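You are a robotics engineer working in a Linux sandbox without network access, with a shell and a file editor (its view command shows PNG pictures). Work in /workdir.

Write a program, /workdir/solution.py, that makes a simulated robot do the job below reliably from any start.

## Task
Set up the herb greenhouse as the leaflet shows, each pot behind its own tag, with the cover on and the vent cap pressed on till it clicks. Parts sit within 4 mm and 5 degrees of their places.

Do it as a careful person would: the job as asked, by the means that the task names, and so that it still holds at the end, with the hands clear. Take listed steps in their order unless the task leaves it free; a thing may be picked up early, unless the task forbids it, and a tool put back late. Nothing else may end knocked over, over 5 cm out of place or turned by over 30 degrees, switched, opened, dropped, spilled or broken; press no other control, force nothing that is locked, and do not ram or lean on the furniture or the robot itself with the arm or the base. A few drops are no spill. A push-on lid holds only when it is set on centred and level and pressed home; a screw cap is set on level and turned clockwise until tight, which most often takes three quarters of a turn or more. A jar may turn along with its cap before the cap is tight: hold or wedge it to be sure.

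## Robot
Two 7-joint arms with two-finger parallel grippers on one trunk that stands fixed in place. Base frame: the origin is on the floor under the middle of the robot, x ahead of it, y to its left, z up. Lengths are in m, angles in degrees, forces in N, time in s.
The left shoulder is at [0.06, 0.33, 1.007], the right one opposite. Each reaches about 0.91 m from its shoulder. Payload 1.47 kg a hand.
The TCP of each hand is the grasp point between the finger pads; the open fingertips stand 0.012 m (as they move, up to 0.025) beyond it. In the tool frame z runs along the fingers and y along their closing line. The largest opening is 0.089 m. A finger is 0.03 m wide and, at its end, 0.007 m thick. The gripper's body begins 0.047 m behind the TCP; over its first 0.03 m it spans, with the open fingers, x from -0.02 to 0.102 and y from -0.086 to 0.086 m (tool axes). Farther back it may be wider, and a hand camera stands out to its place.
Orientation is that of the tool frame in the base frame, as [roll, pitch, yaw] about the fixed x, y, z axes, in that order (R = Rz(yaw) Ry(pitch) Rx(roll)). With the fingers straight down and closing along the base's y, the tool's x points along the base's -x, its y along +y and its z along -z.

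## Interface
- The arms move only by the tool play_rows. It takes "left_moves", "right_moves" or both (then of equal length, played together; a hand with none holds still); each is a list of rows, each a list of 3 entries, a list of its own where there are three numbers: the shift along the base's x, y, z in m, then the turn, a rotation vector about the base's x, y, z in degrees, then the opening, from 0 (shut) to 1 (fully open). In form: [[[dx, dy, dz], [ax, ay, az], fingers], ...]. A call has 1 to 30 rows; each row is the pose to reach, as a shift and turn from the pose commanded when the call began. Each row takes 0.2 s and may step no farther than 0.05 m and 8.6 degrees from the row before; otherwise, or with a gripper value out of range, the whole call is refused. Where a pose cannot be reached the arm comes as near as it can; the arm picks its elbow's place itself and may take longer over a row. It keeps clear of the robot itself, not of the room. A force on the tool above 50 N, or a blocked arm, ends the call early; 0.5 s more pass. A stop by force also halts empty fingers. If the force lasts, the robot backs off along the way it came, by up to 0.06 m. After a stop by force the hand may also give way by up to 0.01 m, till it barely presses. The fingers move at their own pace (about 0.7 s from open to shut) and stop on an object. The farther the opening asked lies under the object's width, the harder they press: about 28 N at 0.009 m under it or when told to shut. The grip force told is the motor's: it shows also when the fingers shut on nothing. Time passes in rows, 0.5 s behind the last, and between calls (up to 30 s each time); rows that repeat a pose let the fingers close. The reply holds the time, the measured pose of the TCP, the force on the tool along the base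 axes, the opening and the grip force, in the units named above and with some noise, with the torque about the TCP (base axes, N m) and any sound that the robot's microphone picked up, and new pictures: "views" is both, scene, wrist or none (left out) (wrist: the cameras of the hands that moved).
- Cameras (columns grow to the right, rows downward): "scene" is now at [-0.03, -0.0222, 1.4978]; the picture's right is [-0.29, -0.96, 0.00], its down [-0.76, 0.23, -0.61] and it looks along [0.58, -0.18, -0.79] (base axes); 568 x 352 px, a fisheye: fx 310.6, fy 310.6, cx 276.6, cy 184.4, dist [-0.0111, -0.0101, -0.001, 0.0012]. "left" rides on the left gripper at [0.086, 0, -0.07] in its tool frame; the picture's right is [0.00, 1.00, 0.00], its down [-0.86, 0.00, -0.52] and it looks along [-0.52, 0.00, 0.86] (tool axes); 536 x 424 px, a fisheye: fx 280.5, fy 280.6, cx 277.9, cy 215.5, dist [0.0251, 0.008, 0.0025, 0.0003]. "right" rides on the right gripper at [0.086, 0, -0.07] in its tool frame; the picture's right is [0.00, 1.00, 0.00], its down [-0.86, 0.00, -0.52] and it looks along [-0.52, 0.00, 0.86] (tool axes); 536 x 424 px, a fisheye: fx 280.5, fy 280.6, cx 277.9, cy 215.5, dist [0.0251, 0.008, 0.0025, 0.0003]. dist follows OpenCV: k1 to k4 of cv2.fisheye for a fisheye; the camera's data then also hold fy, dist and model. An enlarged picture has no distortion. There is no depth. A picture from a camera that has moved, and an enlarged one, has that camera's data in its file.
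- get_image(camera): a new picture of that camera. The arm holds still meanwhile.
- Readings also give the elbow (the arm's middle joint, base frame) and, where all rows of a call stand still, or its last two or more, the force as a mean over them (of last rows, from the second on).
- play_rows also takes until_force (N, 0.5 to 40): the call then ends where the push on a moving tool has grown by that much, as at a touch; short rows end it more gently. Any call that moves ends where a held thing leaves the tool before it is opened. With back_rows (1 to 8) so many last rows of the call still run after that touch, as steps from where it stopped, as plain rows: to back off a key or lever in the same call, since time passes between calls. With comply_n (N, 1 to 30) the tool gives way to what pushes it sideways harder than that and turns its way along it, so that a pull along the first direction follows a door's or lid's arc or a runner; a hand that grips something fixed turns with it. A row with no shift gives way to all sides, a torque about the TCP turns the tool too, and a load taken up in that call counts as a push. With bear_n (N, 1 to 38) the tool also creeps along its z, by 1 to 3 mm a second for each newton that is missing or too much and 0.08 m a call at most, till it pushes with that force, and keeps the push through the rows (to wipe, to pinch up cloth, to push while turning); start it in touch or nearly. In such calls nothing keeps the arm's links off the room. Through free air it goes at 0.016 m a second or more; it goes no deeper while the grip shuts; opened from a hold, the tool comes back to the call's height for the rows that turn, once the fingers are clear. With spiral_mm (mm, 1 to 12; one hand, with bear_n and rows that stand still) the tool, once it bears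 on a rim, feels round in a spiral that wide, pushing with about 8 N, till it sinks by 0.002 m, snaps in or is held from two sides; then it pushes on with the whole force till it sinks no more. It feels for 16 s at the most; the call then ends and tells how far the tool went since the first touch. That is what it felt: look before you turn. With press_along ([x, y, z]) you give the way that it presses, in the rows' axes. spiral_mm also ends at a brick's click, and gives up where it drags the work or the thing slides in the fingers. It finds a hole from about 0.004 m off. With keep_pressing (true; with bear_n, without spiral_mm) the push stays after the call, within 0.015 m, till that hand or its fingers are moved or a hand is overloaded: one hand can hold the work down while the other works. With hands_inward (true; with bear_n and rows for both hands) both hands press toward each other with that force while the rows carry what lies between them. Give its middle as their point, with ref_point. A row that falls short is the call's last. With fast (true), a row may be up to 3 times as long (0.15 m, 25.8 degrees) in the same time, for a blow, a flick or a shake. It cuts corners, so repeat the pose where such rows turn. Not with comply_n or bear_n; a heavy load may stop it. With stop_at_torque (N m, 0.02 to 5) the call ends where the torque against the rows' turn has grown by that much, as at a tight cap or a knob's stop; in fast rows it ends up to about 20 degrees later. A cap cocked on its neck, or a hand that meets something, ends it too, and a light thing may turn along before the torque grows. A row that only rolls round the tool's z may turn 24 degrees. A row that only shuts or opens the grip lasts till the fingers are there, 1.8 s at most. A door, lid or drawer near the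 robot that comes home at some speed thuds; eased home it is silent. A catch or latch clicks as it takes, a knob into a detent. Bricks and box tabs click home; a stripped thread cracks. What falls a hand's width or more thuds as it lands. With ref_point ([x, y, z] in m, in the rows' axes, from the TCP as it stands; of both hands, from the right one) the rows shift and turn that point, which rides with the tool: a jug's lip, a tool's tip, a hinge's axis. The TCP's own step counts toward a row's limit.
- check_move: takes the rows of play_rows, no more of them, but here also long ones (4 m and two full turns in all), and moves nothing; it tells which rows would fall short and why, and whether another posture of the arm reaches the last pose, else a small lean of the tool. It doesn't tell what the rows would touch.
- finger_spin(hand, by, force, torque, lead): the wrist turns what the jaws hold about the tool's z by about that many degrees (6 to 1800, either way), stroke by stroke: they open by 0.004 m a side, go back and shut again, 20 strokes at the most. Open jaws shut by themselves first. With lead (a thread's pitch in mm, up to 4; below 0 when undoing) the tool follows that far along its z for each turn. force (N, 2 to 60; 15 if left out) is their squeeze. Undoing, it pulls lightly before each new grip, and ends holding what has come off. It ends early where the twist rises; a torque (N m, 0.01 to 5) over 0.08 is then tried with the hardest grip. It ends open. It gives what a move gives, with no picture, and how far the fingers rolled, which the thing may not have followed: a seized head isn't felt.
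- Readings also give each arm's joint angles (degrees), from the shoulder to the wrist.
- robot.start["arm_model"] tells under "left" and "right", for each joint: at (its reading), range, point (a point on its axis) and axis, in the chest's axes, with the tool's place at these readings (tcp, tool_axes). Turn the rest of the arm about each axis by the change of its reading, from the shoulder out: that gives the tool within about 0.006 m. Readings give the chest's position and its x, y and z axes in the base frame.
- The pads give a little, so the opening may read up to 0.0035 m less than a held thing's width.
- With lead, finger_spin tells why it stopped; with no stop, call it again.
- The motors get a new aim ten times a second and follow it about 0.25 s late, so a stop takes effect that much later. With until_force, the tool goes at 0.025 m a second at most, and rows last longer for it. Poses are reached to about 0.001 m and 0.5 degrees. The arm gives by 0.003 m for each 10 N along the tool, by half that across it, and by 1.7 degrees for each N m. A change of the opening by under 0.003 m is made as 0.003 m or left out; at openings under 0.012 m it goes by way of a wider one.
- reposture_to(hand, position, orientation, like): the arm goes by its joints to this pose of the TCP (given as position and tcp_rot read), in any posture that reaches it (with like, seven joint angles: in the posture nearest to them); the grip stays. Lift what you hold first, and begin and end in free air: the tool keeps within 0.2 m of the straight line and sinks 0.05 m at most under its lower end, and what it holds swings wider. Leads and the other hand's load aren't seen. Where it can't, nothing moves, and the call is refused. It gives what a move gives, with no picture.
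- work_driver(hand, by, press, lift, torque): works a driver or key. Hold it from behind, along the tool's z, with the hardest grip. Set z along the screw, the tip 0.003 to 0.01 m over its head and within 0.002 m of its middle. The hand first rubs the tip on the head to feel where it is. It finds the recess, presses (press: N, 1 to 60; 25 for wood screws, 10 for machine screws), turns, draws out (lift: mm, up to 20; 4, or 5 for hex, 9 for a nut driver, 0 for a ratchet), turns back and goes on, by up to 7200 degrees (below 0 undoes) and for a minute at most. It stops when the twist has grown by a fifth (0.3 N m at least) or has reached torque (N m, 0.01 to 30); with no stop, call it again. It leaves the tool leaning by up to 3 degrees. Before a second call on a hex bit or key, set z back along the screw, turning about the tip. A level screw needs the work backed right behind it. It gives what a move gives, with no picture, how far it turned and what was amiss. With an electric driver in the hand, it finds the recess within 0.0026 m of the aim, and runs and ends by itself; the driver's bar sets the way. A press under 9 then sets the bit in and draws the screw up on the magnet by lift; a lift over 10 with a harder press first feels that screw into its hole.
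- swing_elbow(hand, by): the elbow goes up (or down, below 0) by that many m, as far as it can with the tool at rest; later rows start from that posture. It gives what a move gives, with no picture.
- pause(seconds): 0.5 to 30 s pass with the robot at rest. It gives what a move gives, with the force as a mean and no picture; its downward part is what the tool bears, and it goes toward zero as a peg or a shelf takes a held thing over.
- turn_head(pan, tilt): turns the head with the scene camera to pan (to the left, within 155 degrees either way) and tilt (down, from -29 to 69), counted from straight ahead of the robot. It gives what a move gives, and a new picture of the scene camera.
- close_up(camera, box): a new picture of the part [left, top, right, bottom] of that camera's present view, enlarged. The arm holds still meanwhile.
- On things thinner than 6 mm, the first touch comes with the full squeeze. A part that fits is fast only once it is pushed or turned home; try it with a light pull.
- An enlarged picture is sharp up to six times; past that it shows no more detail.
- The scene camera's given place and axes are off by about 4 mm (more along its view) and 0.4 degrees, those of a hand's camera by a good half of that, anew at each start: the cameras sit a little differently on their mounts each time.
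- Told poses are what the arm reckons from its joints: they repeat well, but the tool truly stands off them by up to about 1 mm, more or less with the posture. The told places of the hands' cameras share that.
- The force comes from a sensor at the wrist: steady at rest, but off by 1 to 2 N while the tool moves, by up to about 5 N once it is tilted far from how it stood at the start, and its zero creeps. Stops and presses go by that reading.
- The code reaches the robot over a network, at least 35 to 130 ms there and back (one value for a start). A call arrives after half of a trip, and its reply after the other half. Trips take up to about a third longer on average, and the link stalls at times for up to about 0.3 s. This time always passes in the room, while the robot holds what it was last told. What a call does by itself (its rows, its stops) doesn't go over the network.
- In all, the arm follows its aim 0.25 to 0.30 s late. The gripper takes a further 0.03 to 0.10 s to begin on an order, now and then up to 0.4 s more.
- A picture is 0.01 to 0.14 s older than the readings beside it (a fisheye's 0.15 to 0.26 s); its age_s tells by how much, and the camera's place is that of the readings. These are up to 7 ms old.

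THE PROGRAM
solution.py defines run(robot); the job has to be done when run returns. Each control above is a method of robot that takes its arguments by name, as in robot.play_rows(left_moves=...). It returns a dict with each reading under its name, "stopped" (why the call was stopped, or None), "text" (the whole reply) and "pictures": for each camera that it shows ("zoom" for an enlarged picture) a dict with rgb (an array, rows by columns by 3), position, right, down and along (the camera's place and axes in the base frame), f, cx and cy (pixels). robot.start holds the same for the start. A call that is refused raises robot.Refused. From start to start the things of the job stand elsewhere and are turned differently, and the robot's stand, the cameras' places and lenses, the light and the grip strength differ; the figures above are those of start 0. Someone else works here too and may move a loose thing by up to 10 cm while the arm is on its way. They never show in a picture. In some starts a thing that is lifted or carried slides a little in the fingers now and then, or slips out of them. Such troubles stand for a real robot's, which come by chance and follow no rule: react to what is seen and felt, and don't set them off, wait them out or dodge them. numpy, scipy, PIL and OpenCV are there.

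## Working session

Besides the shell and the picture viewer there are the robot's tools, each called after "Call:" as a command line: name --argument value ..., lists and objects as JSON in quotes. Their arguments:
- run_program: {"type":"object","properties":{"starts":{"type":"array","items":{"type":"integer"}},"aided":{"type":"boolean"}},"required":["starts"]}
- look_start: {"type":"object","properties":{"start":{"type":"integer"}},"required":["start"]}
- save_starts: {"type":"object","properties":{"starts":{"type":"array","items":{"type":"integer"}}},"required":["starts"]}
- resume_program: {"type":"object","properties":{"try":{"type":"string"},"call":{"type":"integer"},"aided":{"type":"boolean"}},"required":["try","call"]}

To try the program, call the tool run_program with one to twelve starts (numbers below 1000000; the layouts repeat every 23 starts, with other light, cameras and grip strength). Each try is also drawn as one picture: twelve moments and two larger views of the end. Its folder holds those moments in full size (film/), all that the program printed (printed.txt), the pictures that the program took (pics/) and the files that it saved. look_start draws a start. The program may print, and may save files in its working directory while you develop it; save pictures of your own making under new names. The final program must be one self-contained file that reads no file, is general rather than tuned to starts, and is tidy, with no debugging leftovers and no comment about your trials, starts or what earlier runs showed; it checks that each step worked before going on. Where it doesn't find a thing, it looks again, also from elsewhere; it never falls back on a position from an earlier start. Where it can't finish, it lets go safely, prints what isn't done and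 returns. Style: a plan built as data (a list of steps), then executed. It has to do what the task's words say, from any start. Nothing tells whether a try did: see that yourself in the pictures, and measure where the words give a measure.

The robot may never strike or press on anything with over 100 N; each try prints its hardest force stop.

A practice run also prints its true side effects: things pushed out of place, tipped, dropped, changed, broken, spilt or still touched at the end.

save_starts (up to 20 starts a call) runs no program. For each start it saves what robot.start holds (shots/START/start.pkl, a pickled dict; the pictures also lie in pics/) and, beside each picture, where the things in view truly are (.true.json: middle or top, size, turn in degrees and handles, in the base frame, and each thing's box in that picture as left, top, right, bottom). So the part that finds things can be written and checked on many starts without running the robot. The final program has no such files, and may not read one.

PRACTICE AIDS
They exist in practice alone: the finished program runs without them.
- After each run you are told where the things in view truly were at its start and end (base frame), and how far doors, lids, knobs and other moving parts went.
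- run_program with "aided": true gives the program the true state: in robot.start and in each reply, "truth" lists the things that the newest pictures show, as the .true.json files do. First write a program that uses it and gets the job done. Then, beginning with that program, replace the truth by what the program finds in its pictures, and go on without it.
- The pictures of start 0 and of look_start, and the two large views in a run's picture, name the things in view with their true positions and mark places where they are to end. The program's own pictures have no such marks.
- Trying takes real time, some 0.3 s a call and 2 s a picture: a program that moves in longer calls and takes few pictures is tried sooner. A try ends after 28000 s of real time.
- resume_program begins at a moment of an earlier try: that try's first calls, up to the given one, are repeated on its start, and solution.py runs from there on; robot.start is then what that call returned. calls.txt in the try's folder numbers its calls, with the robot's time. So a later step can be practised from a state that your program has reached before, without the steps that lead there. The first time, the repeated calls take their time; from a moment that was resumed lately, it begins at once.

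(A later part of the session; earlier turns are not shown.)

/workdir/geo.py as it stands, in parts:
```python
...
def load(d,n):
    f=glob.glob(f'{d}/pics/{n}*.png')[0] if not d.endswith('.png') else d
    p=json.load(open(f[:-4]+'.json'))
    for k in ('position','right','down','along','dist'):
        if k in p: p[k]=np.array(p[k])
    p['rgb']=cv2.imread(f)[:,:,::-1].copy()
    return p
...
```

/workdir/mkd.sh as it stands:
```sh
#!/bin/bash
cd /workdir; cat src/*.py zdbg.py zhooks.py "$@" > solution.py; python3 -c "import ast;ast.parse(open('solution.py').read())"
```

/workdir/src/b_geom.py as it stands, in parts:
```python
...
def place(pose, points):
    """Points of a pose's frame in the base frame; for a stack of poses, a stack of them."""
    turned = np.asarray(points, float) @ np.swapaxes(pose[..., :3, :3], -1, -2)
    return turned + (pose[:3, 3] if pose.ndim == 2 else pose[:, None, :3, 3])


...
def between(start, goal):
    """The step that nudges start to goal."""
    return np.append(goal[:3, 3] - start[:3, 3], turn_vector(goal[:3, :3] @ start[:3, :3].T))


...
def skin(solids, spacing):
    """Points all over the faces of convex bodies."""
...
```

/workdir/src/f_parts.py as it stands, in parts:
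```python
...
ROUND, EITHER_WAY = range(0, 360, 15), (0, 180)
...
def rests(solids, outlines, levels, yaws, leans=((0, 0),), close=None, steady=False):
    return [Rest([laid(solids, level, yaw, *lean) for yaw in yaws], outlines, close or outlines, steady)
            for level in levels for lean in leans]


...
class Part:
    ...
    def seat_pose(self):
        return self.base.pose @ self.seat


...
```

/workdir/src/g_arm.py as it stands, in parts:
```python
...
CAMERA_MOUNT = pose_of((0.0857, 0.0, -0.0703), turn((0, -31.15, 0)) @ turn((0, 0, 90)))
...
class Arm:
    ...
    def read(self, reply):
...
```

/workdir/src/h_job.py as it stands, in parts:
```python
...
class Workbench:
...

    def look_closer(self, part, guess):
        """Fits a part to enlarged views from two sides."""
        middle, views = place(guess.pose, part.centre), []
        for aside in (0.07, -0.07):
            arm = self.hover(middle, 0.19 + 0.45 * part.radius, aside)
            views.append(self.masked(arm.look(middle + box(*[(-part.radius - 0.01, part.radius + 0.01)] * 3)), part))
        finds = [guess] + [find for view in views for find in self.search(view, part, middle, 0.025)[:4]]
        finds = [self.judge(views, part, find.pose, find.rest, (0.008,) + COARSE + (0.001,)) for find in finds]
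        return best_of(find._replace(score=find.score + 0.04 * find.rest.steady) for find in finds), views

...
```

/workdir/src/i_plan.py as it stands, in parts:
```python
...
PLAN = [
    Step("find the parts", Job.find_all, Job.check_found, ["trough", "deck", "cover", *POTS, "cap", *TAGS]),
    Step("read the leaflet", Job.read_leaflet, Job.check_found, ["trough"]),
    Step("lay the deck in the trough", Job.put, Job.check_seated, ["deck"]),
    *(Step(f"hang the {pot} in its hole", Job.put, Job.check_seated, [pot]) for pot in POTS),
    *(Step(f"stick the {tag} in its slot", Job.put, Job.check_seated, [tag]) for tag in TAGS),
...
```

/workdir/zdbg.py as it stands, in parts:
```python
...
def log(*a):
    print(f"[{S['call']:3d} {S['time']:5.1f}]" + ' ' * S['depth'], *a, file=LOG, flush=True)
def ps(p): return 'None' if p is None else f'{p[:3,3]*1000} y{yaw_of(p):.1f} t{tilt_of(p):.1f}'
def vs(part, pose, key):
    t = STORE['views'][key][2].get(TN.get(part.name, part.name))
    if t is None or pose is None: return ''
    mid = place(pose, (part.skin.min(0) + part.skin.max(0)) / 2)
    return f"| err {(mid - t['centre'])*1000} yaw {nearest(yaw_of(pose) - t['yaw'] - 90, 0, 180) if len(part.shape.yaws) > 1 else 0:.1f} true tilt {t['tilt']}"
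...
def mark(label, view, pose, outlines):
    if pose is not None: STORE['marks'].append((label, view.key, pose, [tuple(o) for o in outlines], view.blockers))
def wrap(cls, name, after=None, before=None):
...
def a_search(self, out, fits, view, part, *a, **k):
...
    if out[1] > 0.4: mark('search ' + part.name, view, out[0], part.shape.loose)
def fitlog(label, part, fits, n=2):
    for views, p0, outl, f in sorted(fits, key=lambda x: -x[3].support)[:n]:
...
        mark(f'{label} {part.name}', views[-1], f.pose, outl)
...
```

```bash
cd /workdir && sed -n 290,520p src/h_job.py; cat src/i_plan.py zdbg.py zhooks.py
```

```text
class Job(Workbench):
    def __init__(self, robot):
        super().__init__(robot)
        self.failures = []
        self.clicked = False

    def take(self, part, move):
        arm, hold, rest = move.arm, move.hold, part.rest
        chooser = Chooser(self, part)
        arm.opening = hold.opening
        self.travel(arm, shifted(chooser.tool(part.pose, hold, move.lean), 0.05 * UP))
        view = self.masked(arm.look(around(part.pose, rest.close, 0.012)), part)
        spread = part.spread(0.002, 0 if rest.steady else 2, 2)
        found = max((fit(part.views + [view], part.pose, rest.close, spread, reaches, hold.point)
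                     for reaches in (FINE[1:], COARSE + FINE[2:])), key=merit)
        if merit(fit([view], found.pose, rest.close, part.spread(0.0003, 0, 0), (0.001,)), 0.3) < POOR_FIT:
            raise Trouble(f"the {part.name} is no longer where it was")
        part.pose = found.pose
        goal = chooser.tool(part.pose, hold, move.lean)
        self.failures.append(goal)
        flat = place(part.pose, hold.point)[2] < place(part.pose, part.skin)[:, 2].min() + 0.004
        if arm.move(shifted(goal, 0.04 * UP), shifted(goal, -0.004 * flat * UP), step=0.005, until_force=3):
            if arm.pose[2, 3] > goal[2, 3] + 0.004:
                raise Trouble(f"the fingers met something over the {part.name}")
            arm.rise(0.0005 if flat else 0.001)
        arm.grip(0)
        if abs(arm.width - hold.width + 0.001) > 0.004:
            arm.grip(hold.opening)
            raise Trouble(f"the fingers did not close on the {part.name}")
        self.failures.pop()
        arm.load, arm.hold, arm.held, part.upset = part, hold, inv(arm.pose) @ part.pose, True
        arm.held[1, 3] -= place(arm.held, hold.point)[1]
        arm.rise(0.03)

    def sight_load(self, arm, view):
        """Finds how the load sits in the fingers now."""
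        part, pivot = arm.load, arm.hold.point
        slides = [np.zeros(6)] + [s * step for step in np.diag([0.004] * 3 + [6] * 3) for s in (1, -1)]
        finds = []
        for slide in slides:
            found = fit([view], nudged(part.pose, slide, pivot), part.shape.held, part.spread(0.002, 2, 3), FINE, pivot)
            finds.append(Find(merit(found, 0.25) - 0.04 * slide.any(), found.pose, None))
            if finds[-1].score > SURE_FIT:
                break
        best = best_of(finds)
        if best.score < GOOD_FIT:
            raise Trouble(f"the {part.name} does not sit in the fingers as it should")
        arm.held, part.pose = inv(arm.pose) @ best.pose, best.pose

    def sight_trough(self, view):
        trough = self.trough
        found = fit([view], trough.pose, trough.shape.seated, (0.002, 0.002, 0, 0, 0, 1), COARSE)
        if merit(found, 0.2) < GOOD_FIT or apart(found.pose, trough.pose) > 0.003:
            find = best_of(self.search(view, trough, trough.pose[:3, 3], 0.12))
            if find.score < 0.5 * GOOD_FIT:
                raise Trouble("the trough is no longer where it was")
            self.note(trough, find.pose)

    def sight_seat(self, view, part):
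        seat = part.seat_pose()
        found = fit([view.past(part.solids())], seat, part.setting.mark, (0.002, 0.002, 0, 0, 0, 0), FINE)
        if found.seen > 0.5 and found.support > 0.7:
            self.note(part.base, shifted(part.base.pose, (found.pose - seat)[:3, 3]))

    def deliver(self, part, move):
        arm, setting, spin = move.arm, part.setting, inv(part.seat_pose()) @ move.target

        def tool(height, shift=np.zeros(3)):
            return shifted(part.seat_pose() @ spin @ inv(arm.held), shift + height * UP)

        nearer, higher = setting.standoff
        self.travel(arm, tool(higher, -nearer * turn(lean_of(tool(0))[0] * UP)[:, 0]))
        view = arm.look()
        self.sight_load(arm, view)
        self.sight_trough(view if part.name == "cover" else view.past(part.solids()))
        self.sight_seat(view, part)
        self.travel(arm, tool(higher)) if apart(arm.aim, tool(0)) > nearer + 0.01 else arm.move(tool(higher), step=0.025)
        relief, entered, drift = Relief(self.obstacles(part), self.table), False, np.zeros(3)
        for offset in setting.offsets:
            shift = part.seat_pose()[:3, :2] @ offset
            for height in () if entered else setting.heights:
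                arm.move(tool(height, shift), step=0.015, settle=3)
                view = arm.look(np.vstack([place(pose, part.skin) for pose in (part.pose, part.seat_pose())]))
                self.sight_load(arm, view)
                self.sight_seat(view, part)
                arm.aim = arm.pose
            room = relief.gap(place(tool(0), hand_points(move.hold.release)))
            lowest = np.clip(0.001 - room, setting.sink, setting.drop)
            over = min(setting.heights[-1] - 0.002, (part.pose - part.seat_pose())[2, 3])
            arm.move(tool(over, shift - drift), tool(lowest, shift - drift), step=0.0025, until_force=3)
            height = (part.pose - part.seat_pose())[2, 3]
            if height < max(0, lowest) + setting.slack:
                return self.let_go(arm, move.hold.release)
            entered = height < setting.entry
            drift = (drift + (arm.pose - tool(0, shift))[:3, 3] / 2) * (1, 1, 0)
            arm.rise(0.002 if entered else max(0.004, setting.heights[0] - height))
        raise Trouble(f"the {part.name} does not go down on its seat")

    def set_down(self, arm, target):
        goal = target @ inv(arm.held)
        self.travel(arm, shifted(goal, 0.025 * UP))
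        arm.move(shifted(goal, -0.014 * UP), step=0.003, until_force=2.5)
        self.let_go(arm, arm.hold.opening)

    def let_go(self, arm, opening):
        arm.load = None
        arm.grip(opening)
        arm.rise(0.05)

    def in_place(self, part, pose):
        seat = part.seat_pose()
        point = part.holds[0].point
        miss = place(pose, point) - place(seat, point)
        twist = min(abs(nearest(yaw_of(pose) - yaw_of(seat) - spin, 0, 360)) for spin in part.shape.spins)
        return (norm(miss[:2]) < 0.004 and abs(miss[2]) < 0.0035 and tilt_of(pose) < 4.5
                and (twist < 4.5 or part.shape.spins is ROUND))

    def seen_seated(self, part, view):
        seat = part.seat_pose()
        tilt = 1 if len(part.shape.seated) > 1 else 0
        found = fit([view], seat, part.shape.seated, part.spread(0.002, tilt, 2), FINE, part.holds[0].point)
        return found.pose if merit(found, 0.3) > GOOD_FIT and self.in_place(part, found.pose) else None

    # The steps of the plan, and their checks.

    def find_all(self, *parts):
        self.survey(*(part for part in parts if part.pose is None))

    def check_found(self, *parts):
        for part in parts:
            if part.pose is None:
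                raise Trouble(f"the {part.name} is nowhere to be seen")

    def read_leaflet(self, trough):
        behind = box((0.22, 0.3), (-0.3, 0.3), (0, 0.27)) + trough.pose[:3, 3]
        herbs = herbs_on_leaflet(View(close_up(self.robot, "scene", self.look_round(), behind)))
        if not herbs:
            raise Trouble("the leaflet can't be made out")
        for herb, y in zip(herbs, BAYS):
            for kind in ("pot", "tag"):
                self.parts[f"{herb} {kind}"].seat[1, 3] = y

    def put(self, part):
        """Brings a part to its seat; by way of a free place where no grip suits both ends."""
        part.placed = False
        if not part.upset:
            self.use(Chooser(self, part).to_seat(part.pose).arm)
            if part.base is self.trough:
                self.find(self.trough)
        for _ in range(MOVES_PER_TRY):
            self.find(part)
            if self.in_place(part, part.pose):
                return
            chooser = Chooser(self, part, self.failures)
            direct = chooser.to_seat(part.pose)
            detour = chooser.to_better_place() if direct.cost > EASY else NO_MOVE
            move = direct if direct.cost < detour.cost + 0.3 else detour
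            if move.cost > HOPELESS:
                raise Trouble(f"no hand can get at the {part.name}")
            if move.arm is not self.worker:
                self.use(move.arm)
                self.find(part)
            self.take(part, move)
            if move is direct:
                return self.deliver(part, move)
            self.set_down(move.arm, move.target)
        raise Trouble(f"the {part.name} can't be laid so that it can be put in")

    def check_seated(self, part):
        seat = part.seat_pose()
        frame = around(seat, part.shape.seated, 0.008)
        pose = self.seen_seated(part, self.worker.look(frame))
        if pose is None:
            pose = self.seen_seated(part, self.hover(frame.mean(0), 0.17 + 0.3 * part.radius, 0.03).look(frame))
        if pose is None:
            part.placed = False
            raise Trouble(f"the {part.name} does not sit in its place")
        spot = place(pose, part.holds[0].point) - place(seat, part.holds[0].point)
        part.pose, part.placed, part.upset = shifted(seat, spot * (1, 1, 0)), True, False

    def press(self, cap):
        """Presses on the cap's middle with shut fingers, straight down, till it clicks."""
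        if not cap.placed:
            self.put(cap)
            self.check_seated(cap)
        arm, point = self.worker, place(cap.pose, CAP_HEIGHT * UP)
        poses = [pinch(point, 0, 0.0005, heading(point - arm.shoulder), tilt) for tilt in (18, 24, 30)]
        top = next((pose for pose in poses if arm.strain(pose) < 0.6), poses[-1])
        arm.grip(0)
        self.travel(arm, shifted(top, 0.01 * UP))
        if not arm.move(shifted(top, -0.006 * UP), step=0.003, until_force=3):
            raise Trouble("the fingers did not meet the cap")
        rest, way = arm.force, np.zeros(6)
        while not self.clicked and arm.force[2] - rest[2] < PRESS_LIMIT and way[2] > -0.06:
            step = np.array([*(0.0004 * (arm.force - rest)[:2]), -0.003, 0, 0, 0])
            reply = arm.send([step / 2, step, step])
            self.clicked, way = bool(reply.get("heard")), way + step
            if reply["stopped"]:
                break
        if not reply["stopped"]:
            arm.send([-way * k / 6 for k in (1, 2, 3, 4, 5, 6, 6)])
        arm.aim = arm.pose
        arm.rise(0.05)
        arm.grip(FULL_OPENING)

    def check_clicked(self, cap):
        self.check_seated(cap)
        if not self.clicked:
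            raise Trouble("the cap has not clicked")

    def recover(self):
        """Sets down what the hand still holds, and lifts the hand clear."""
        arm = self.worker
        for part in self.parts.values():
            if part.upset and not (arm and arm.load is part):
                gap = Relief(self.obstacles(part), self.table + BOARD).gap(place(part.pose, part.skin))
                part.pose = shifted(part.pose, -max(0, gap) * UP)
        if arm and arm.load:
            part, chooser = arm.load, Chooser(self, arm.load)
            picks = (np.zeros((1, 3)), arm.pose[None], np.zeros(1))
            self.set_down(arm, cheapest(chooser.carry(arm, part.pose, arm.hold, picks, target, 0.004)
                                        for target in chooser.free_poses({0, *part.shape.stable})).target)
        elif arm:
            arm.rise(0.1 if arm.stuck else 0.03)
        if arm and arm.stuck:
            arm.go_home()

    def park(self):
        self.use(None)


# ---------------------------------------------------------------- the plan

Step = namedtuple("Step", "title action check parts")
POTS, TAGS = ([f"{herb} {kind}" for herb in HERBS] for kind in ("pot", "tag"))
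PLAN = [
    Step("find the parts", Job.find_all, Job.check_found, ["trough", "deck", "cover", *POTS, "cap", *TAGS]),
    Step("read the leaflet", Job.read_leaflet, Job.check_found, ["trough"]),
    Step("lay the deck in the trough", Job.put, Job.check_seated, ["deck"]),
    *(Step(f"hang the {pot} in its hole", Job.put, Job.check_seated, [pot]) for pot in POTS),
    *(Step(f"stick the {tag} in its slot", Job.put, Job.check_seated, [tag]) for tag in TAGS),
    Step("put the cover on", Job.put, Job.check_seated, ["cover"]),
    Step("set the cap on the vent", Job.put, Job.check_seated, ["cap"]),
    Step("press the cap till it clicks", Job.press, Job.check_clicked, ["cap"]),
]
TRIES = 5


def attempt(job, title, *actions):
    """Runs the actions and tells whether all went well."""
    try:
        for action in actions:
            action()
    except (Trouble, job.robot.Refused) as trouble:
        print(f"{title}: {trouble}")
        return False
    return True


def execute(job, step):
    parts = [job.parts[name] for name in step.parts]
    for _ in range(TRIES):
        if attempt(job, step.title, lambda: step.action(job, *parts), lambda: step.check(job, *parts)):
            return True
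        attempt(job, "setting down", job.recover)
    return False


def run(robot):
    job = Job(robot)
    undone = list(PLAN)
    while undone and execute(job, undone[0]):
        undone.pop(0)
    attempt(job, "parking", job.park)
    print("Not done: " + "; ".join(step.title for step in undone) if undone else "The greenhouse is set up.")


# ======== development wrapper
import pickle, time as _time, traceback
np.set_printoptions(precision=1, suppress=True, linewidth=200)
LOG = open('log.txt', 'w')
STORE = {'views': {}, 'marks': []}
S = dict(call=0, tcall=0, time=0.0, truth={}, job=None, depth=0)
TN = {'trough': 'herb trough', 'deck': 'pot deck', 'cover': 'clear cover', 'cap': 'vent cap'}
def log(*a):
    print(f"[{S['call']:3d} {S['time']:5.1f}]" + ' ' * S['depth'], *a, file=LOG, flush=True)
def ps(p): return 'None' if p is None else f'{p[:3,3]*1000} y{yaw_of(p):.1f} t{tilt_of(p):.1f}'
def vs(part, pose, key):
    t = STORE['views'][key][2].get(TN.get(part.name, part.name))
    if t is None or pose is None: return ''
    mid = place(pose, (part.skin.min(0) + part.skin.max(0)) / 2)
    return f"| err {(mid - t['centre'])*1000} yaw {nearest(yaw_of(pose) - t['yaw'] - 90, 0, 180) if len(part.shape.yaws) > 1 else 0:.1f} true tilt {t['tilt']}"
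class Spy:
    def __init__(s, robot): s.r = robot; s.start = robot.start; s.Refused = robot.Refused
    def __getattr__(s, name):
        def call(**k):
            S['call'] += 1
            try: r = getattr(s.r, name)(**k)
            except s.Refused as e:
                log('REFUSED', name, e); raise
            S['time'] = r.get('time', S['time'])
            for t in r.get('truth', []) or []: S['truth'][t['name']] = (t, S['call']); S['tcall'] = S['call']
            if name in ('play_rows', 'reposture_to'):
                side = k.get('hand') or ('left' if 'left_moves' in k else 'right')
                log('.', side[0], name[:4], len(k.get(side + '_moves', [])), np.array(r[side + '_position']) * 1000, 'w', r[side + '_width'], 'g', r[side + '_grasp_force'], 'F', np.array(r[side + '_wrist_force']),
                    np.array(r[side + '_joint angles']).round().astype(int), (r['stopped'] or '')[:70], 'HEARD ' + str(r['heard']) if r.get('heard') else '')
            elif r.get('heard'): log('HEARD', r['heard'])
            return r
        return call
_vinit = View.__init__
def vinit(self, picture, *a, **k):
    _vinit(self, picture, *a, **k)
    self.key = S['call']
    if S['call']: STORE['views'][self.key] = (cv2.imencode('.png', self.rgb.astype(np.uint8))[1], self, {n: t for n, (t, w) in S['truth'].items() if w == S['tcall']})
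View.__init__ = vinit
FITS = []
_fit = fit
def fit(views, pose, outlines, *a, **k):
    f = _fit(views, pose, outlines, *a, **k); FITS.append((views, pose, outlines, f)); return f
def mark(label, view, pose, outlines):
    if pose is not None: STORE['marks'].append((label, view.key, pose, [tuple(o) for o in outlines], view.blockers))
def wrap(cls, name, after=None, before=None):
    f = getattr(cls, name)
    def g(self, *a, **k):
        n0 = len(FITS); out = None
        if before: log(before(self, *a, **k))
        S['depth'] += 1
        try:
            out = f(self, *a, **k); return out
        except Trouble as e:
            log('TROUBLE in', name, e); raise
        finally:
            S['depth'] -= 1
            if after:
                try: after(self, out, FITS[n0:], *a, **k)
                except Exception: log('dbg', traceback.format_exc()[-300:])
    setattr(cls, name, g)
def a_search(self, out, fits, view, part, *a, **k):
    log('search', part.name, f'{out[1]:.2f}', ps(out[0]), vs(part, out[0], view.key))
    if out[1] > 0.4: mark('search ' + part.name, view, out[0], part.shape.loose)
def fitlog(label, part, fits, n=2):
    for views, p0, outl, f in sorted(fits, key=lambda x: -x[3].support)[:n]:
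        log(label, part.name, f'sup {f.support:.2f} seen {f.seen:.2f} moved', between(p0, f.pose) * ([1000] * 3 + [1] * 3), '' if label == 'seat' else vs(part, f.pose, views[-1].key))
        mark(f'{label} {part.name}', views[-1], f.pose, outl)
wrap(Workbench, 'search', a_search)
_run = run
def run(robot):
    t0 = _time.process_time()
    try: _run(Spy(robot))
    except Exception: print(traceback.format_exc()[-900:])
    finally:
        log('end; cpu', _time.process_time() - t0)
        for k, (png, v, tr) in STORE['views'].items():
            STORE['views'][k] = (png, {a: b for a, b in v.__dict__.items() if a not in ('rgb', 'fields')}, tr)
        pickle.dump(STORE, open('store.pkl', 'wb'))
        print('calls', S['call'], 'time', S['time'])
wrap(Arm, 'calibrate', lambda s, o, fits, v: log('calibrate', f'{fits[0][3].support:.2f}', between(CAMERA_MOUNT, s.mount) * ([1000] * 3 + [1] * 3)))
wrap(Job, 'put', None, lambda s, p: f'=== PUT {p.name}')
wrap(Job, 'choose_grip', lambda s, o, f, arm, p: log('grip', arm.side, f'cost {o.cost:.2f}', o[2:]))
wrap(Arm, 'grip', None, None)
_gp = grip_pose
wrap(Job, 'take', lambda s, o, f, p, g, v: fitlog('take', p, f[:2], 1) or log(f'   check sup {f[2][3].support:.2f} seen {f[2][3].seen:.2f}'))
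wrap(Job, 'sight_load', lambda s, o, f, arm, v: fitlog(f'load({len(f)})', arm.load, f, 1))
wrap(Job, 'sight_trough', lambda s, o, f, v: fitlog('trough', s.trough, f[:1], 1))
wrap(Job, 'sight_seat', lambda s, o, f, v, p: p.setting.mark and fitlog('seat', p.base, [(a, b, c, d) for a, b, c, d in f], 1))
wrap(Job, 'let_go', None, lambda s, arm: f'let go {arm.load.name} over seat {(arm.load.pose - arm.load.seat_pose())[:3,3]*1000}')
wrap(Job, 'check_seated', lambda s, o, f, p: fitlog('seated', p, f, 1))
wrap(Job, 'press', None, lambda s, p: '=== PRESS')
wrap(Job, 'recover', None, lambda s: '=== RECOVER')
PLAN[:] = [s._replace(action=getattr(Job, s.action.__name__), check=getattr(Job, s.check.__name__)) for s in PLAN]
```

```bash
cd /workdir && cat mv.py dev.py; cat t.py; python3 - <<'E'
import json,glob
f=sorted(glob.glob('shots/0/pics/*scene*.true.json'))[0]
print(open(f).read()[:1500])
E
```

```text
"""mv.py RUN cols size [filters]: overlays of logged fits"""
from dev import *
def store(run):
    D=pickle.load(open(glob.glob(f'/workdir/runs/{run}*/store.pkl')[0],'rb')); V={}
    for k,(png,d,tr) in D['views'].items():
        v=View.__new__(View); v.__dict__.update(d); v.rgb=cv2.imdecode(png,1).astype(np.float32); v.fields={}; v.truth=tr; V[k]=v
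    return V,D['marks']
if __name__=='__main__':
    V,M=store(sys.argv[1]); ims=[];lab=[]
    for label,k,pose,outl,bl in M:
        name=f'#{k}: {label}'
        if len(sys.argv)>4 and not any(all(b in name for b in a.split('+')) for a in sys.argv[4:]): continue
        v=copy(V[k]); v.blockers=bl
        ims.append(draw(v,[(pose,[Outline(*o) for o in outl])],2 if v.rgb.shape[1]<600 else 1,crop=120)); lab.append(name)
    sheet(ims,int(sys.argv[2]),int(sys.argv[3]),labels=lab)
import glob,pickle,json,sys
for f in sorted(glob.glob('/workdir/src/*.py')): exec(compile(open(f).read(),f,'exec'))
np.set_printoptions(precision=4,suppress=True,linewidth=170)
def toolpose(r,side): return pose_of(r[side+'_position'],Rotation.from_euler('xyz',r[side+'_tcp_rot'],degrees=True).as_matrix())
def loadpic(f):
    p=json.load(open(f[:-4]+'.json')); p['rgb']=cv2.imread(f)[:,:,::-1].copy(); return p
def draw(view,items,scale=2,crop=None,gamma=1):
    im=(255*(view.rgb[:,:,::-1]/255)**gamma).astype(np.uint8)
    im=cv2.resize(im,None,fx=scale,fy=scale,interpolation=cv2.INTER_CUBIC); allp=[]
    for pose,outlines in items:
        for o in outlines:
            P,N,_=trace(view,pose,o,2.5)
            for p in view.project(place(pose,P)):
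                q=(p+0.5)*scale-0.5; allp.append(q); cv2.circle(im,tuple(int(round(c*16)) for c in q),10,(255,0,255),-1,cv2.LINE_AA,4)
    if crop and allp:
        a=np.maximum(np.min(allp,0)-crop,0).astype(int); b=(np.max(allp,0)+crop).astype(int); im=im[a[1]:b[1],a[0]:b[0]]
    return im
def sheet(ims,cols,size=None,out='/workdir/tmp/m.png',labels=None):
    if size: ims=[cv2.resize(i,None,fx=size/max(i.shape[:2]),fy=size/max(i.shape[:2]),interpolation=cv2.INTER_AREA if size<max(i.shape[:2]) else cv2.INTER_CUBIC) for i in ims]
    H=max(i.shape[0] for i in ims);W=max(i.shape[1] for i in ims)
    ims=[cv2.copyMakeBorder(i,0,H-i.shape[0],0,W-i.shape[1],0) for i in ims]
    if labels:
        for i,l in zip(ims,labels): cv2.putText(i,str(l),(3,14),0,0.5,(255,255,0),1)
    while len(ims)%cols: ims.append(np.zeros_like(ims[0]))
    cv2.imwrite(out,np.vstack([np.hstack(ims[r:r+cols]) for r in range(0,len(ims),cols)]))
def observe(views,pose,outlines,reach=2):
    """edge rays: list of (view idx, outline idx, model points, normals, measured pixels)"""
    out=[]
    for j,v in enumerate(views):
        for i,o in enumerate(outlines):
            P,N,_=trace(v,pose,o,2.5)
            if len(P)==0: continue
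            px=v.project(place(pose,P)); off,fall=find_edges(v.field(o.field),px,N,reach); k=fall>0.05
            if k.any(): out.append((j,i,P[k],N[k],(px+N*off[:,None])[k]))
    return out
def ps(p): return f'{p[:3,3]*1000} yaw {yaw_of(p):.2f} tilt {tilt_of(p):.2f}'
from dev import *
import time
class Fake:
    start=pickle.load(open('shots/0/start.pkl','rb'))
t0=time.time(); J=Job(Fake); print('init',time.time()-t0,len(hand_points(0.05)),{n:len(p.skin) for n,p in J.parts.items()})
P=J.parts
for ty,tx,tyaw in ((0.005,0.725,-6),(0.11,0.70,6),(-0.05,.69,-15)):
    J=Job(Fake); P=J.parts
    J.note(P['trough'],upright((tx,ty,.74),tyaw))
    for n,(x,y,z,yaw) in {'deck':(.669,-.242,.765,92),'cover':(.675,-.373,.75,92),'basil pot':(.675,.235,.75,0),'chives pot':(.765,.235,.75,0),'sage pot':(.575,.235,.75,0),'basil tag':(.766,.335,.75,0),'chives tag':(.636,.335,.75,0),'sage tag':(.701,.335,.75,0),'cap':(.575,.335,.75,0)}.items(): J.note(P[n],upright((x,y+ty,z),yaw))
    for h,y in zip(HERBS,BAYS):
        for k in('pot','tag'): P[f'{h} {k}'].seat[1,3]=y
    def show(m): return f'{m.cost:.2f} {m.arm.side[0]} {m.lean.round()} -> {m.target[:3,3].round(2)} t{tilt_of(m.target):.0f}' if m.arm else 'none'
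    for n in ['deck',*POTS,*TAGS,'cover','cap']:
        p=P[n]; t0=time.time(); m=Chooser(J,p).to_seat(p.pose); print(ty,n,show(m),f'{time.time()-t0:.1f}s')
        if n in('chives pot','sage tag') and ty>=0:
            for yaw in (0,90,180,270):
                p.upset=True; p.pose=pose_of((.70,.25+ty,.75))@laid(p.shape.solids,0,yaw,p.shape.stable[-1]); t0=time.time(); C=Chooser(J,p)
                if 'pot' in n: p.pose=shifted(p.pose,(.06,0,0))
                print('     fallen',yaw,show(C.to_seat(p.pose)),'|',show(C.to_better_place()),f'{time.time()-t0:.1f}s')
        p.pose=p.seat_pose(); p.placed=True
{"time_s": 0.0, "things": [{"name": "herb trough", "centre": [0.725, 0.005, 0.771], "size": [0.28, 0.12, 0.062], "yaw": -96.0, "tilt": 0, "foot_top_z": [0.74, 0.802], "box": [158, 123, 247, 171]}, {"name": "pot deck", "centre": [0.669, -0.237, 0.777], "size": [0.266, 0.106, 0.03], "yaw": 2.0, "tilt": 0, "foot_top_z": [0.762, 0.792], "box": [257, 134, 307, 176]}, {"name": "basil pot", "centre": [0.675, 0.24, 0.789], "size": [0.054, 0.054, 0.078], "yaw": -90.0, "tilt": 0, "foot_top_z": [0.75, 0.827], "box": [124, 161, 143, 182]}, {"name": "basil tag", "centre": [0.766, 0.34, 0.775], "size": [0.036, 0.003, 0.05], "yaw": -90.0, "tilt": 1, "foot_top_z": [0.75, 0.8], "box": [103, 154, 114, 162]}, {"name": "chives pot", "centre": [0.765, 0.24, 0.789], "size": [0.054, 0.054, 0.078], "yaw": -40.0, "tilt": 0, "foot_top_z": [0.75, 0.827], "box": [126, 142, 143, 163]}, {"name": "chives tag", "centre": [0.636, 0.34, 0.775], "size": [0.036, 0.003, 0.05], "yaw": -90.0, "tilt": 1, "foot_top_z": [0.75, 0.8], "box": [100, 183, 113, 192]}, {"name": "sage pot", "centre": [0.565, 0.239, 0.789], "size": [0.054, 0.054, 0.078], "yaw": -156.0, "tilt": 0, "foot_top_z": [0.75, 0.827], "box":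 [124, 187, 144, 210]}, {"name": "sage tag", "centre": [0.701, 0.34, 0.775], "size": [0.036, 0.003, 0.05], "yaw": -90.0, "tilt": 1, "foot_top_z": [0.75, 0.8], "box": [101, 168, 113, 177]}, {"name": "clear cover", "centre": [0.675, -0.368, 0.798], "size": [0.265, 0.105, 0.097], "yaw": 2.0, "tilt": 0, "foot_top_z": [0
```

```bash
cd /workdir && python3 - <<'E'
s=open('zdbg.py').read()
s=s.replace("mid = place(pose, (part.skin.min(0) + part.skin.max(0)) / 2)","mid = place(pose, part.centre)")
s=s.replace("if len(part.shape.yaws) > 1 else 0:.1f}","if part.shape.spins is not ROUND else 0:.1f}")
a=s.index("def a_search"); b=s.index("def fitlog")
s=s[:a]+'''def a_search(self, out, fits, view, part, *a, **k):
    if not out: return log('search', part.name, 'nothing')
    o = out[0]
    log('search', part.name, f'{o.score:.2f}', 'rest', part.shape.rests.index(o.rest) if False else [r is o.rest for r in part.shape.rests].index(True), ps(o.pose), vs(part, o.pose, view.key))
    if o.score > 0.4 or not view.from_afar: mark('search ' + part.name, view, o.pose, o.rest.outlines)
'''+s[b:]
open('zdbg.py','w').write(s)
E
cat > zhooks.py <<'E'
def mv_(m): return f'{m.cost:.2f} {m.arm.side[0]} {m.lean} -> {ps(m.target)}' if m.arm else 'none'
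wrap(Arm, 'calibrate', lambda s, o, fits, v: log('calibrate', f'{fits[0][3].support:.2f}', between(CAMERA_MOUNT, s.mount) * ([1000] * 3 + [1] * 3)))
wrap(Job, 'put', None, lambda s, p: f'=== PUT {p.name}')
def a_closer(s, o, f, part, guess):
    find, views = o
    log('closer', part.name, f'{find.score:.2f}', 'rest', [r is find.rest for r in part.shape.rests].index(True), ps(find.pose), vs(part, find.pose, views[-1].key))
    for v in views: mark('closer ' + part.name, v, find.pose, find.rest.outlines)
wrap(Workbench, 'look_closer', a_closer)
wrap(Job, 'take', lambda s, o, f, p, m: f and (fitlog('take', p, f[:2], 1) or log(f'   check sup {f[2][3].support:.2f} seen {f[2][3].seen:.2f}')), lambda s, p, m: f'TAKE {p.name} {mv_(m)}')
wrap(Job, 'sight_load', lambda s, o, f, arm, v: fitlog(f'load({len(f)})', arm.load, f, 1))
wrap(Job, 'sight_trough', lambda s, o, f, v: fitlog('trough', s.trough, f[:1], 1))
wrap(Job, 'sight_seat', lambda s, o, f, v, p: p.setting.mark and fitlog('seat', p.base, [(a, b, c, d) for a, b, c, d in f], 1))
wrap(Job, 'let_go', None, lambda s, arm, o: f'let go {arm.load.name} over seat {(arm.load.pose - arm.load.seat_pose())[:3,3]*1000}')
wrap(Job, 'check_seated', lambda s, o, f, p: fitlog('seated', p, f, 2))
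wrap(Job, 'press', None, lambda s, p: '=== PRESS')
wrap(Job, 'recover', None, lambda s: '=== RECOVER')
wrap(Job, 'set_down', None, lambda s, arm, t: f'SET DOWN {ps(t)}')
PLAN[:] = [s._replace(action=getattr(Job, s.action.__name__), check=getattr(Job, s.check.__name__)) for s in PLAN]
E
./mkd.sh
```

```text
(no output)
```

Call:
run_program --starts '[0,1]' --aided true

```text
start 0: the program ran to its end; ended at 390 s after 207 calls; force stops 0; side effects: none; picture: runs/022_start0/film.png
truly, at the start (base frame, m): herb trough middle [0.725, 0.005, 0.771], turned -96.0 degrees; pot deck middle [0.669, -0.237, 0.777], turned 2.0 degrees; basil pot middle [0.675, 0.24, 0.789], turned -90.0 degrees; basil tag middle [0.766, 0.34, 0.775], turned -90.0 degrees; chives pot middle [0.765, 0.24, 0.789], turned -40.0 degrees; chives tag middle [0.636, 0.34, 0.775], turned -90.0 degrees; sage pot middle [0.565, 0.239, 0.789], turned -156.0 degrees; sage tag middle [0.701, 0.34, 0.775], turned -90.0 degrees; clear cover middle [0.675, -0.368, 0.798], turned 2.0 degrees; vent cap middle [0.575, 0.34, 0.757], turned -90.0 degrees; right herb greenhouse board middle [0.672, -0.302, 0.751], turned -88.0 degrees
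truly, at the end (base frame, m): herb trough middle [0.725, 0.005, 0.771], turned -96.0 degrees; pot deck middle [0.726, 0.005, 0.805], turned -96.0 degrees; basil pot middle [0.748, 0.081, 0.793], turned 117.0 degrees; basil tag middle [0.698, 0.086, 0.807], turned -97.0 degrees; chives pot middle [0.739, 0.004, 0.793], turned -44.0 degrees; chives tag middle [0.69, 0.008, 0.807], turned -96.0 degrees; sage pot middle [0.732, -0.073, 0.793], turned -148.0 degrees; sage tag middle [0.681, -0.069, 0.807], turned -96.0 degrees; clear cover middle [0.725, 0.007, 0.842], turned 84.0 degrees; vent cap middle [0.725, 0.007, 0.889], turned -82.0 degrees; right herb greenhouse board middle [0.672, -0.302, 0.751], turned -88.0 degrees
hang the basil pot in its hole: the basil pot slipped out of the fingers
The greenhouse is set up.
calls 207 time 390.1

start 1: the program ran to its end; ended at 371 s after 191 calls; force stops 0; side effects: none; picture: runs/022_start1/film.png
truly, at the start (base frame, m): herb trough middle [0.714, 0.098, 0.771], turned -86.0 degrees; pot deck middle [0.705, -0.159, 0.777], turned 0.0 degrees; basil pot middle [0.665, 0.344, 0.789], turned -92.0 degrees; basil tag middle [0.76, 0.44, 0.775], turned -92.0 degrees; chives pot middle [0.755, 0.34, 0.789], turned -42.0 degrees; chives tag middle [0.63, 0.445, 0.775], turned -92.0 degrees; sage pot middle [0.576, 0.347, 0.789], turned 8.0 degrees; sage tag middle [0.695, 0.443, 0.775], turned -92.0 degrees; clear cover middle [0.706, -0.29, 0.798], turned 0.0 degrees; vent cap middle [0.569, 0.447, 0.757], turned -92.0 degrees; left herb greenhouse board middle [0.682, 0.388, 0.758], turned -92.0 degrees
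truly, at the end (base frame, m): herb trough middle [0.714, 0.098, 0.771], turned -86.0 degrees; pot deck middle [0.714, 0.098, 0.805], turned -86.0 degrees; basil pot middle [0.722, 0.176, 0.793], turned -87.0 degrees; basil tag middle [0.672, 0.173, 0.807], turned -86.0 degrees; chives pot middle [0.728, 0.1, 0.793], turned -40.0 degrees; chives tag middle [0.678, 0.095, 0.807], turned -86.0 degrees; sage pot middle [0.733, 0.021, 0.793], turned 11.0 degrees; sage tag middle [0.683, 0.017, 0.807], turned -86.0 degrees; clear cover middle [0.714, 0.098, 0.842], turned 94.0 degrees; vent cap middle [0.714, 0.098, 0.889], turned -88.0 degrees; left herb greenhouse board middle [0.682, 0.388, 0.758], turned -92.0 degrees
The greenhouse is set up.
calls 191 time 371.2
```

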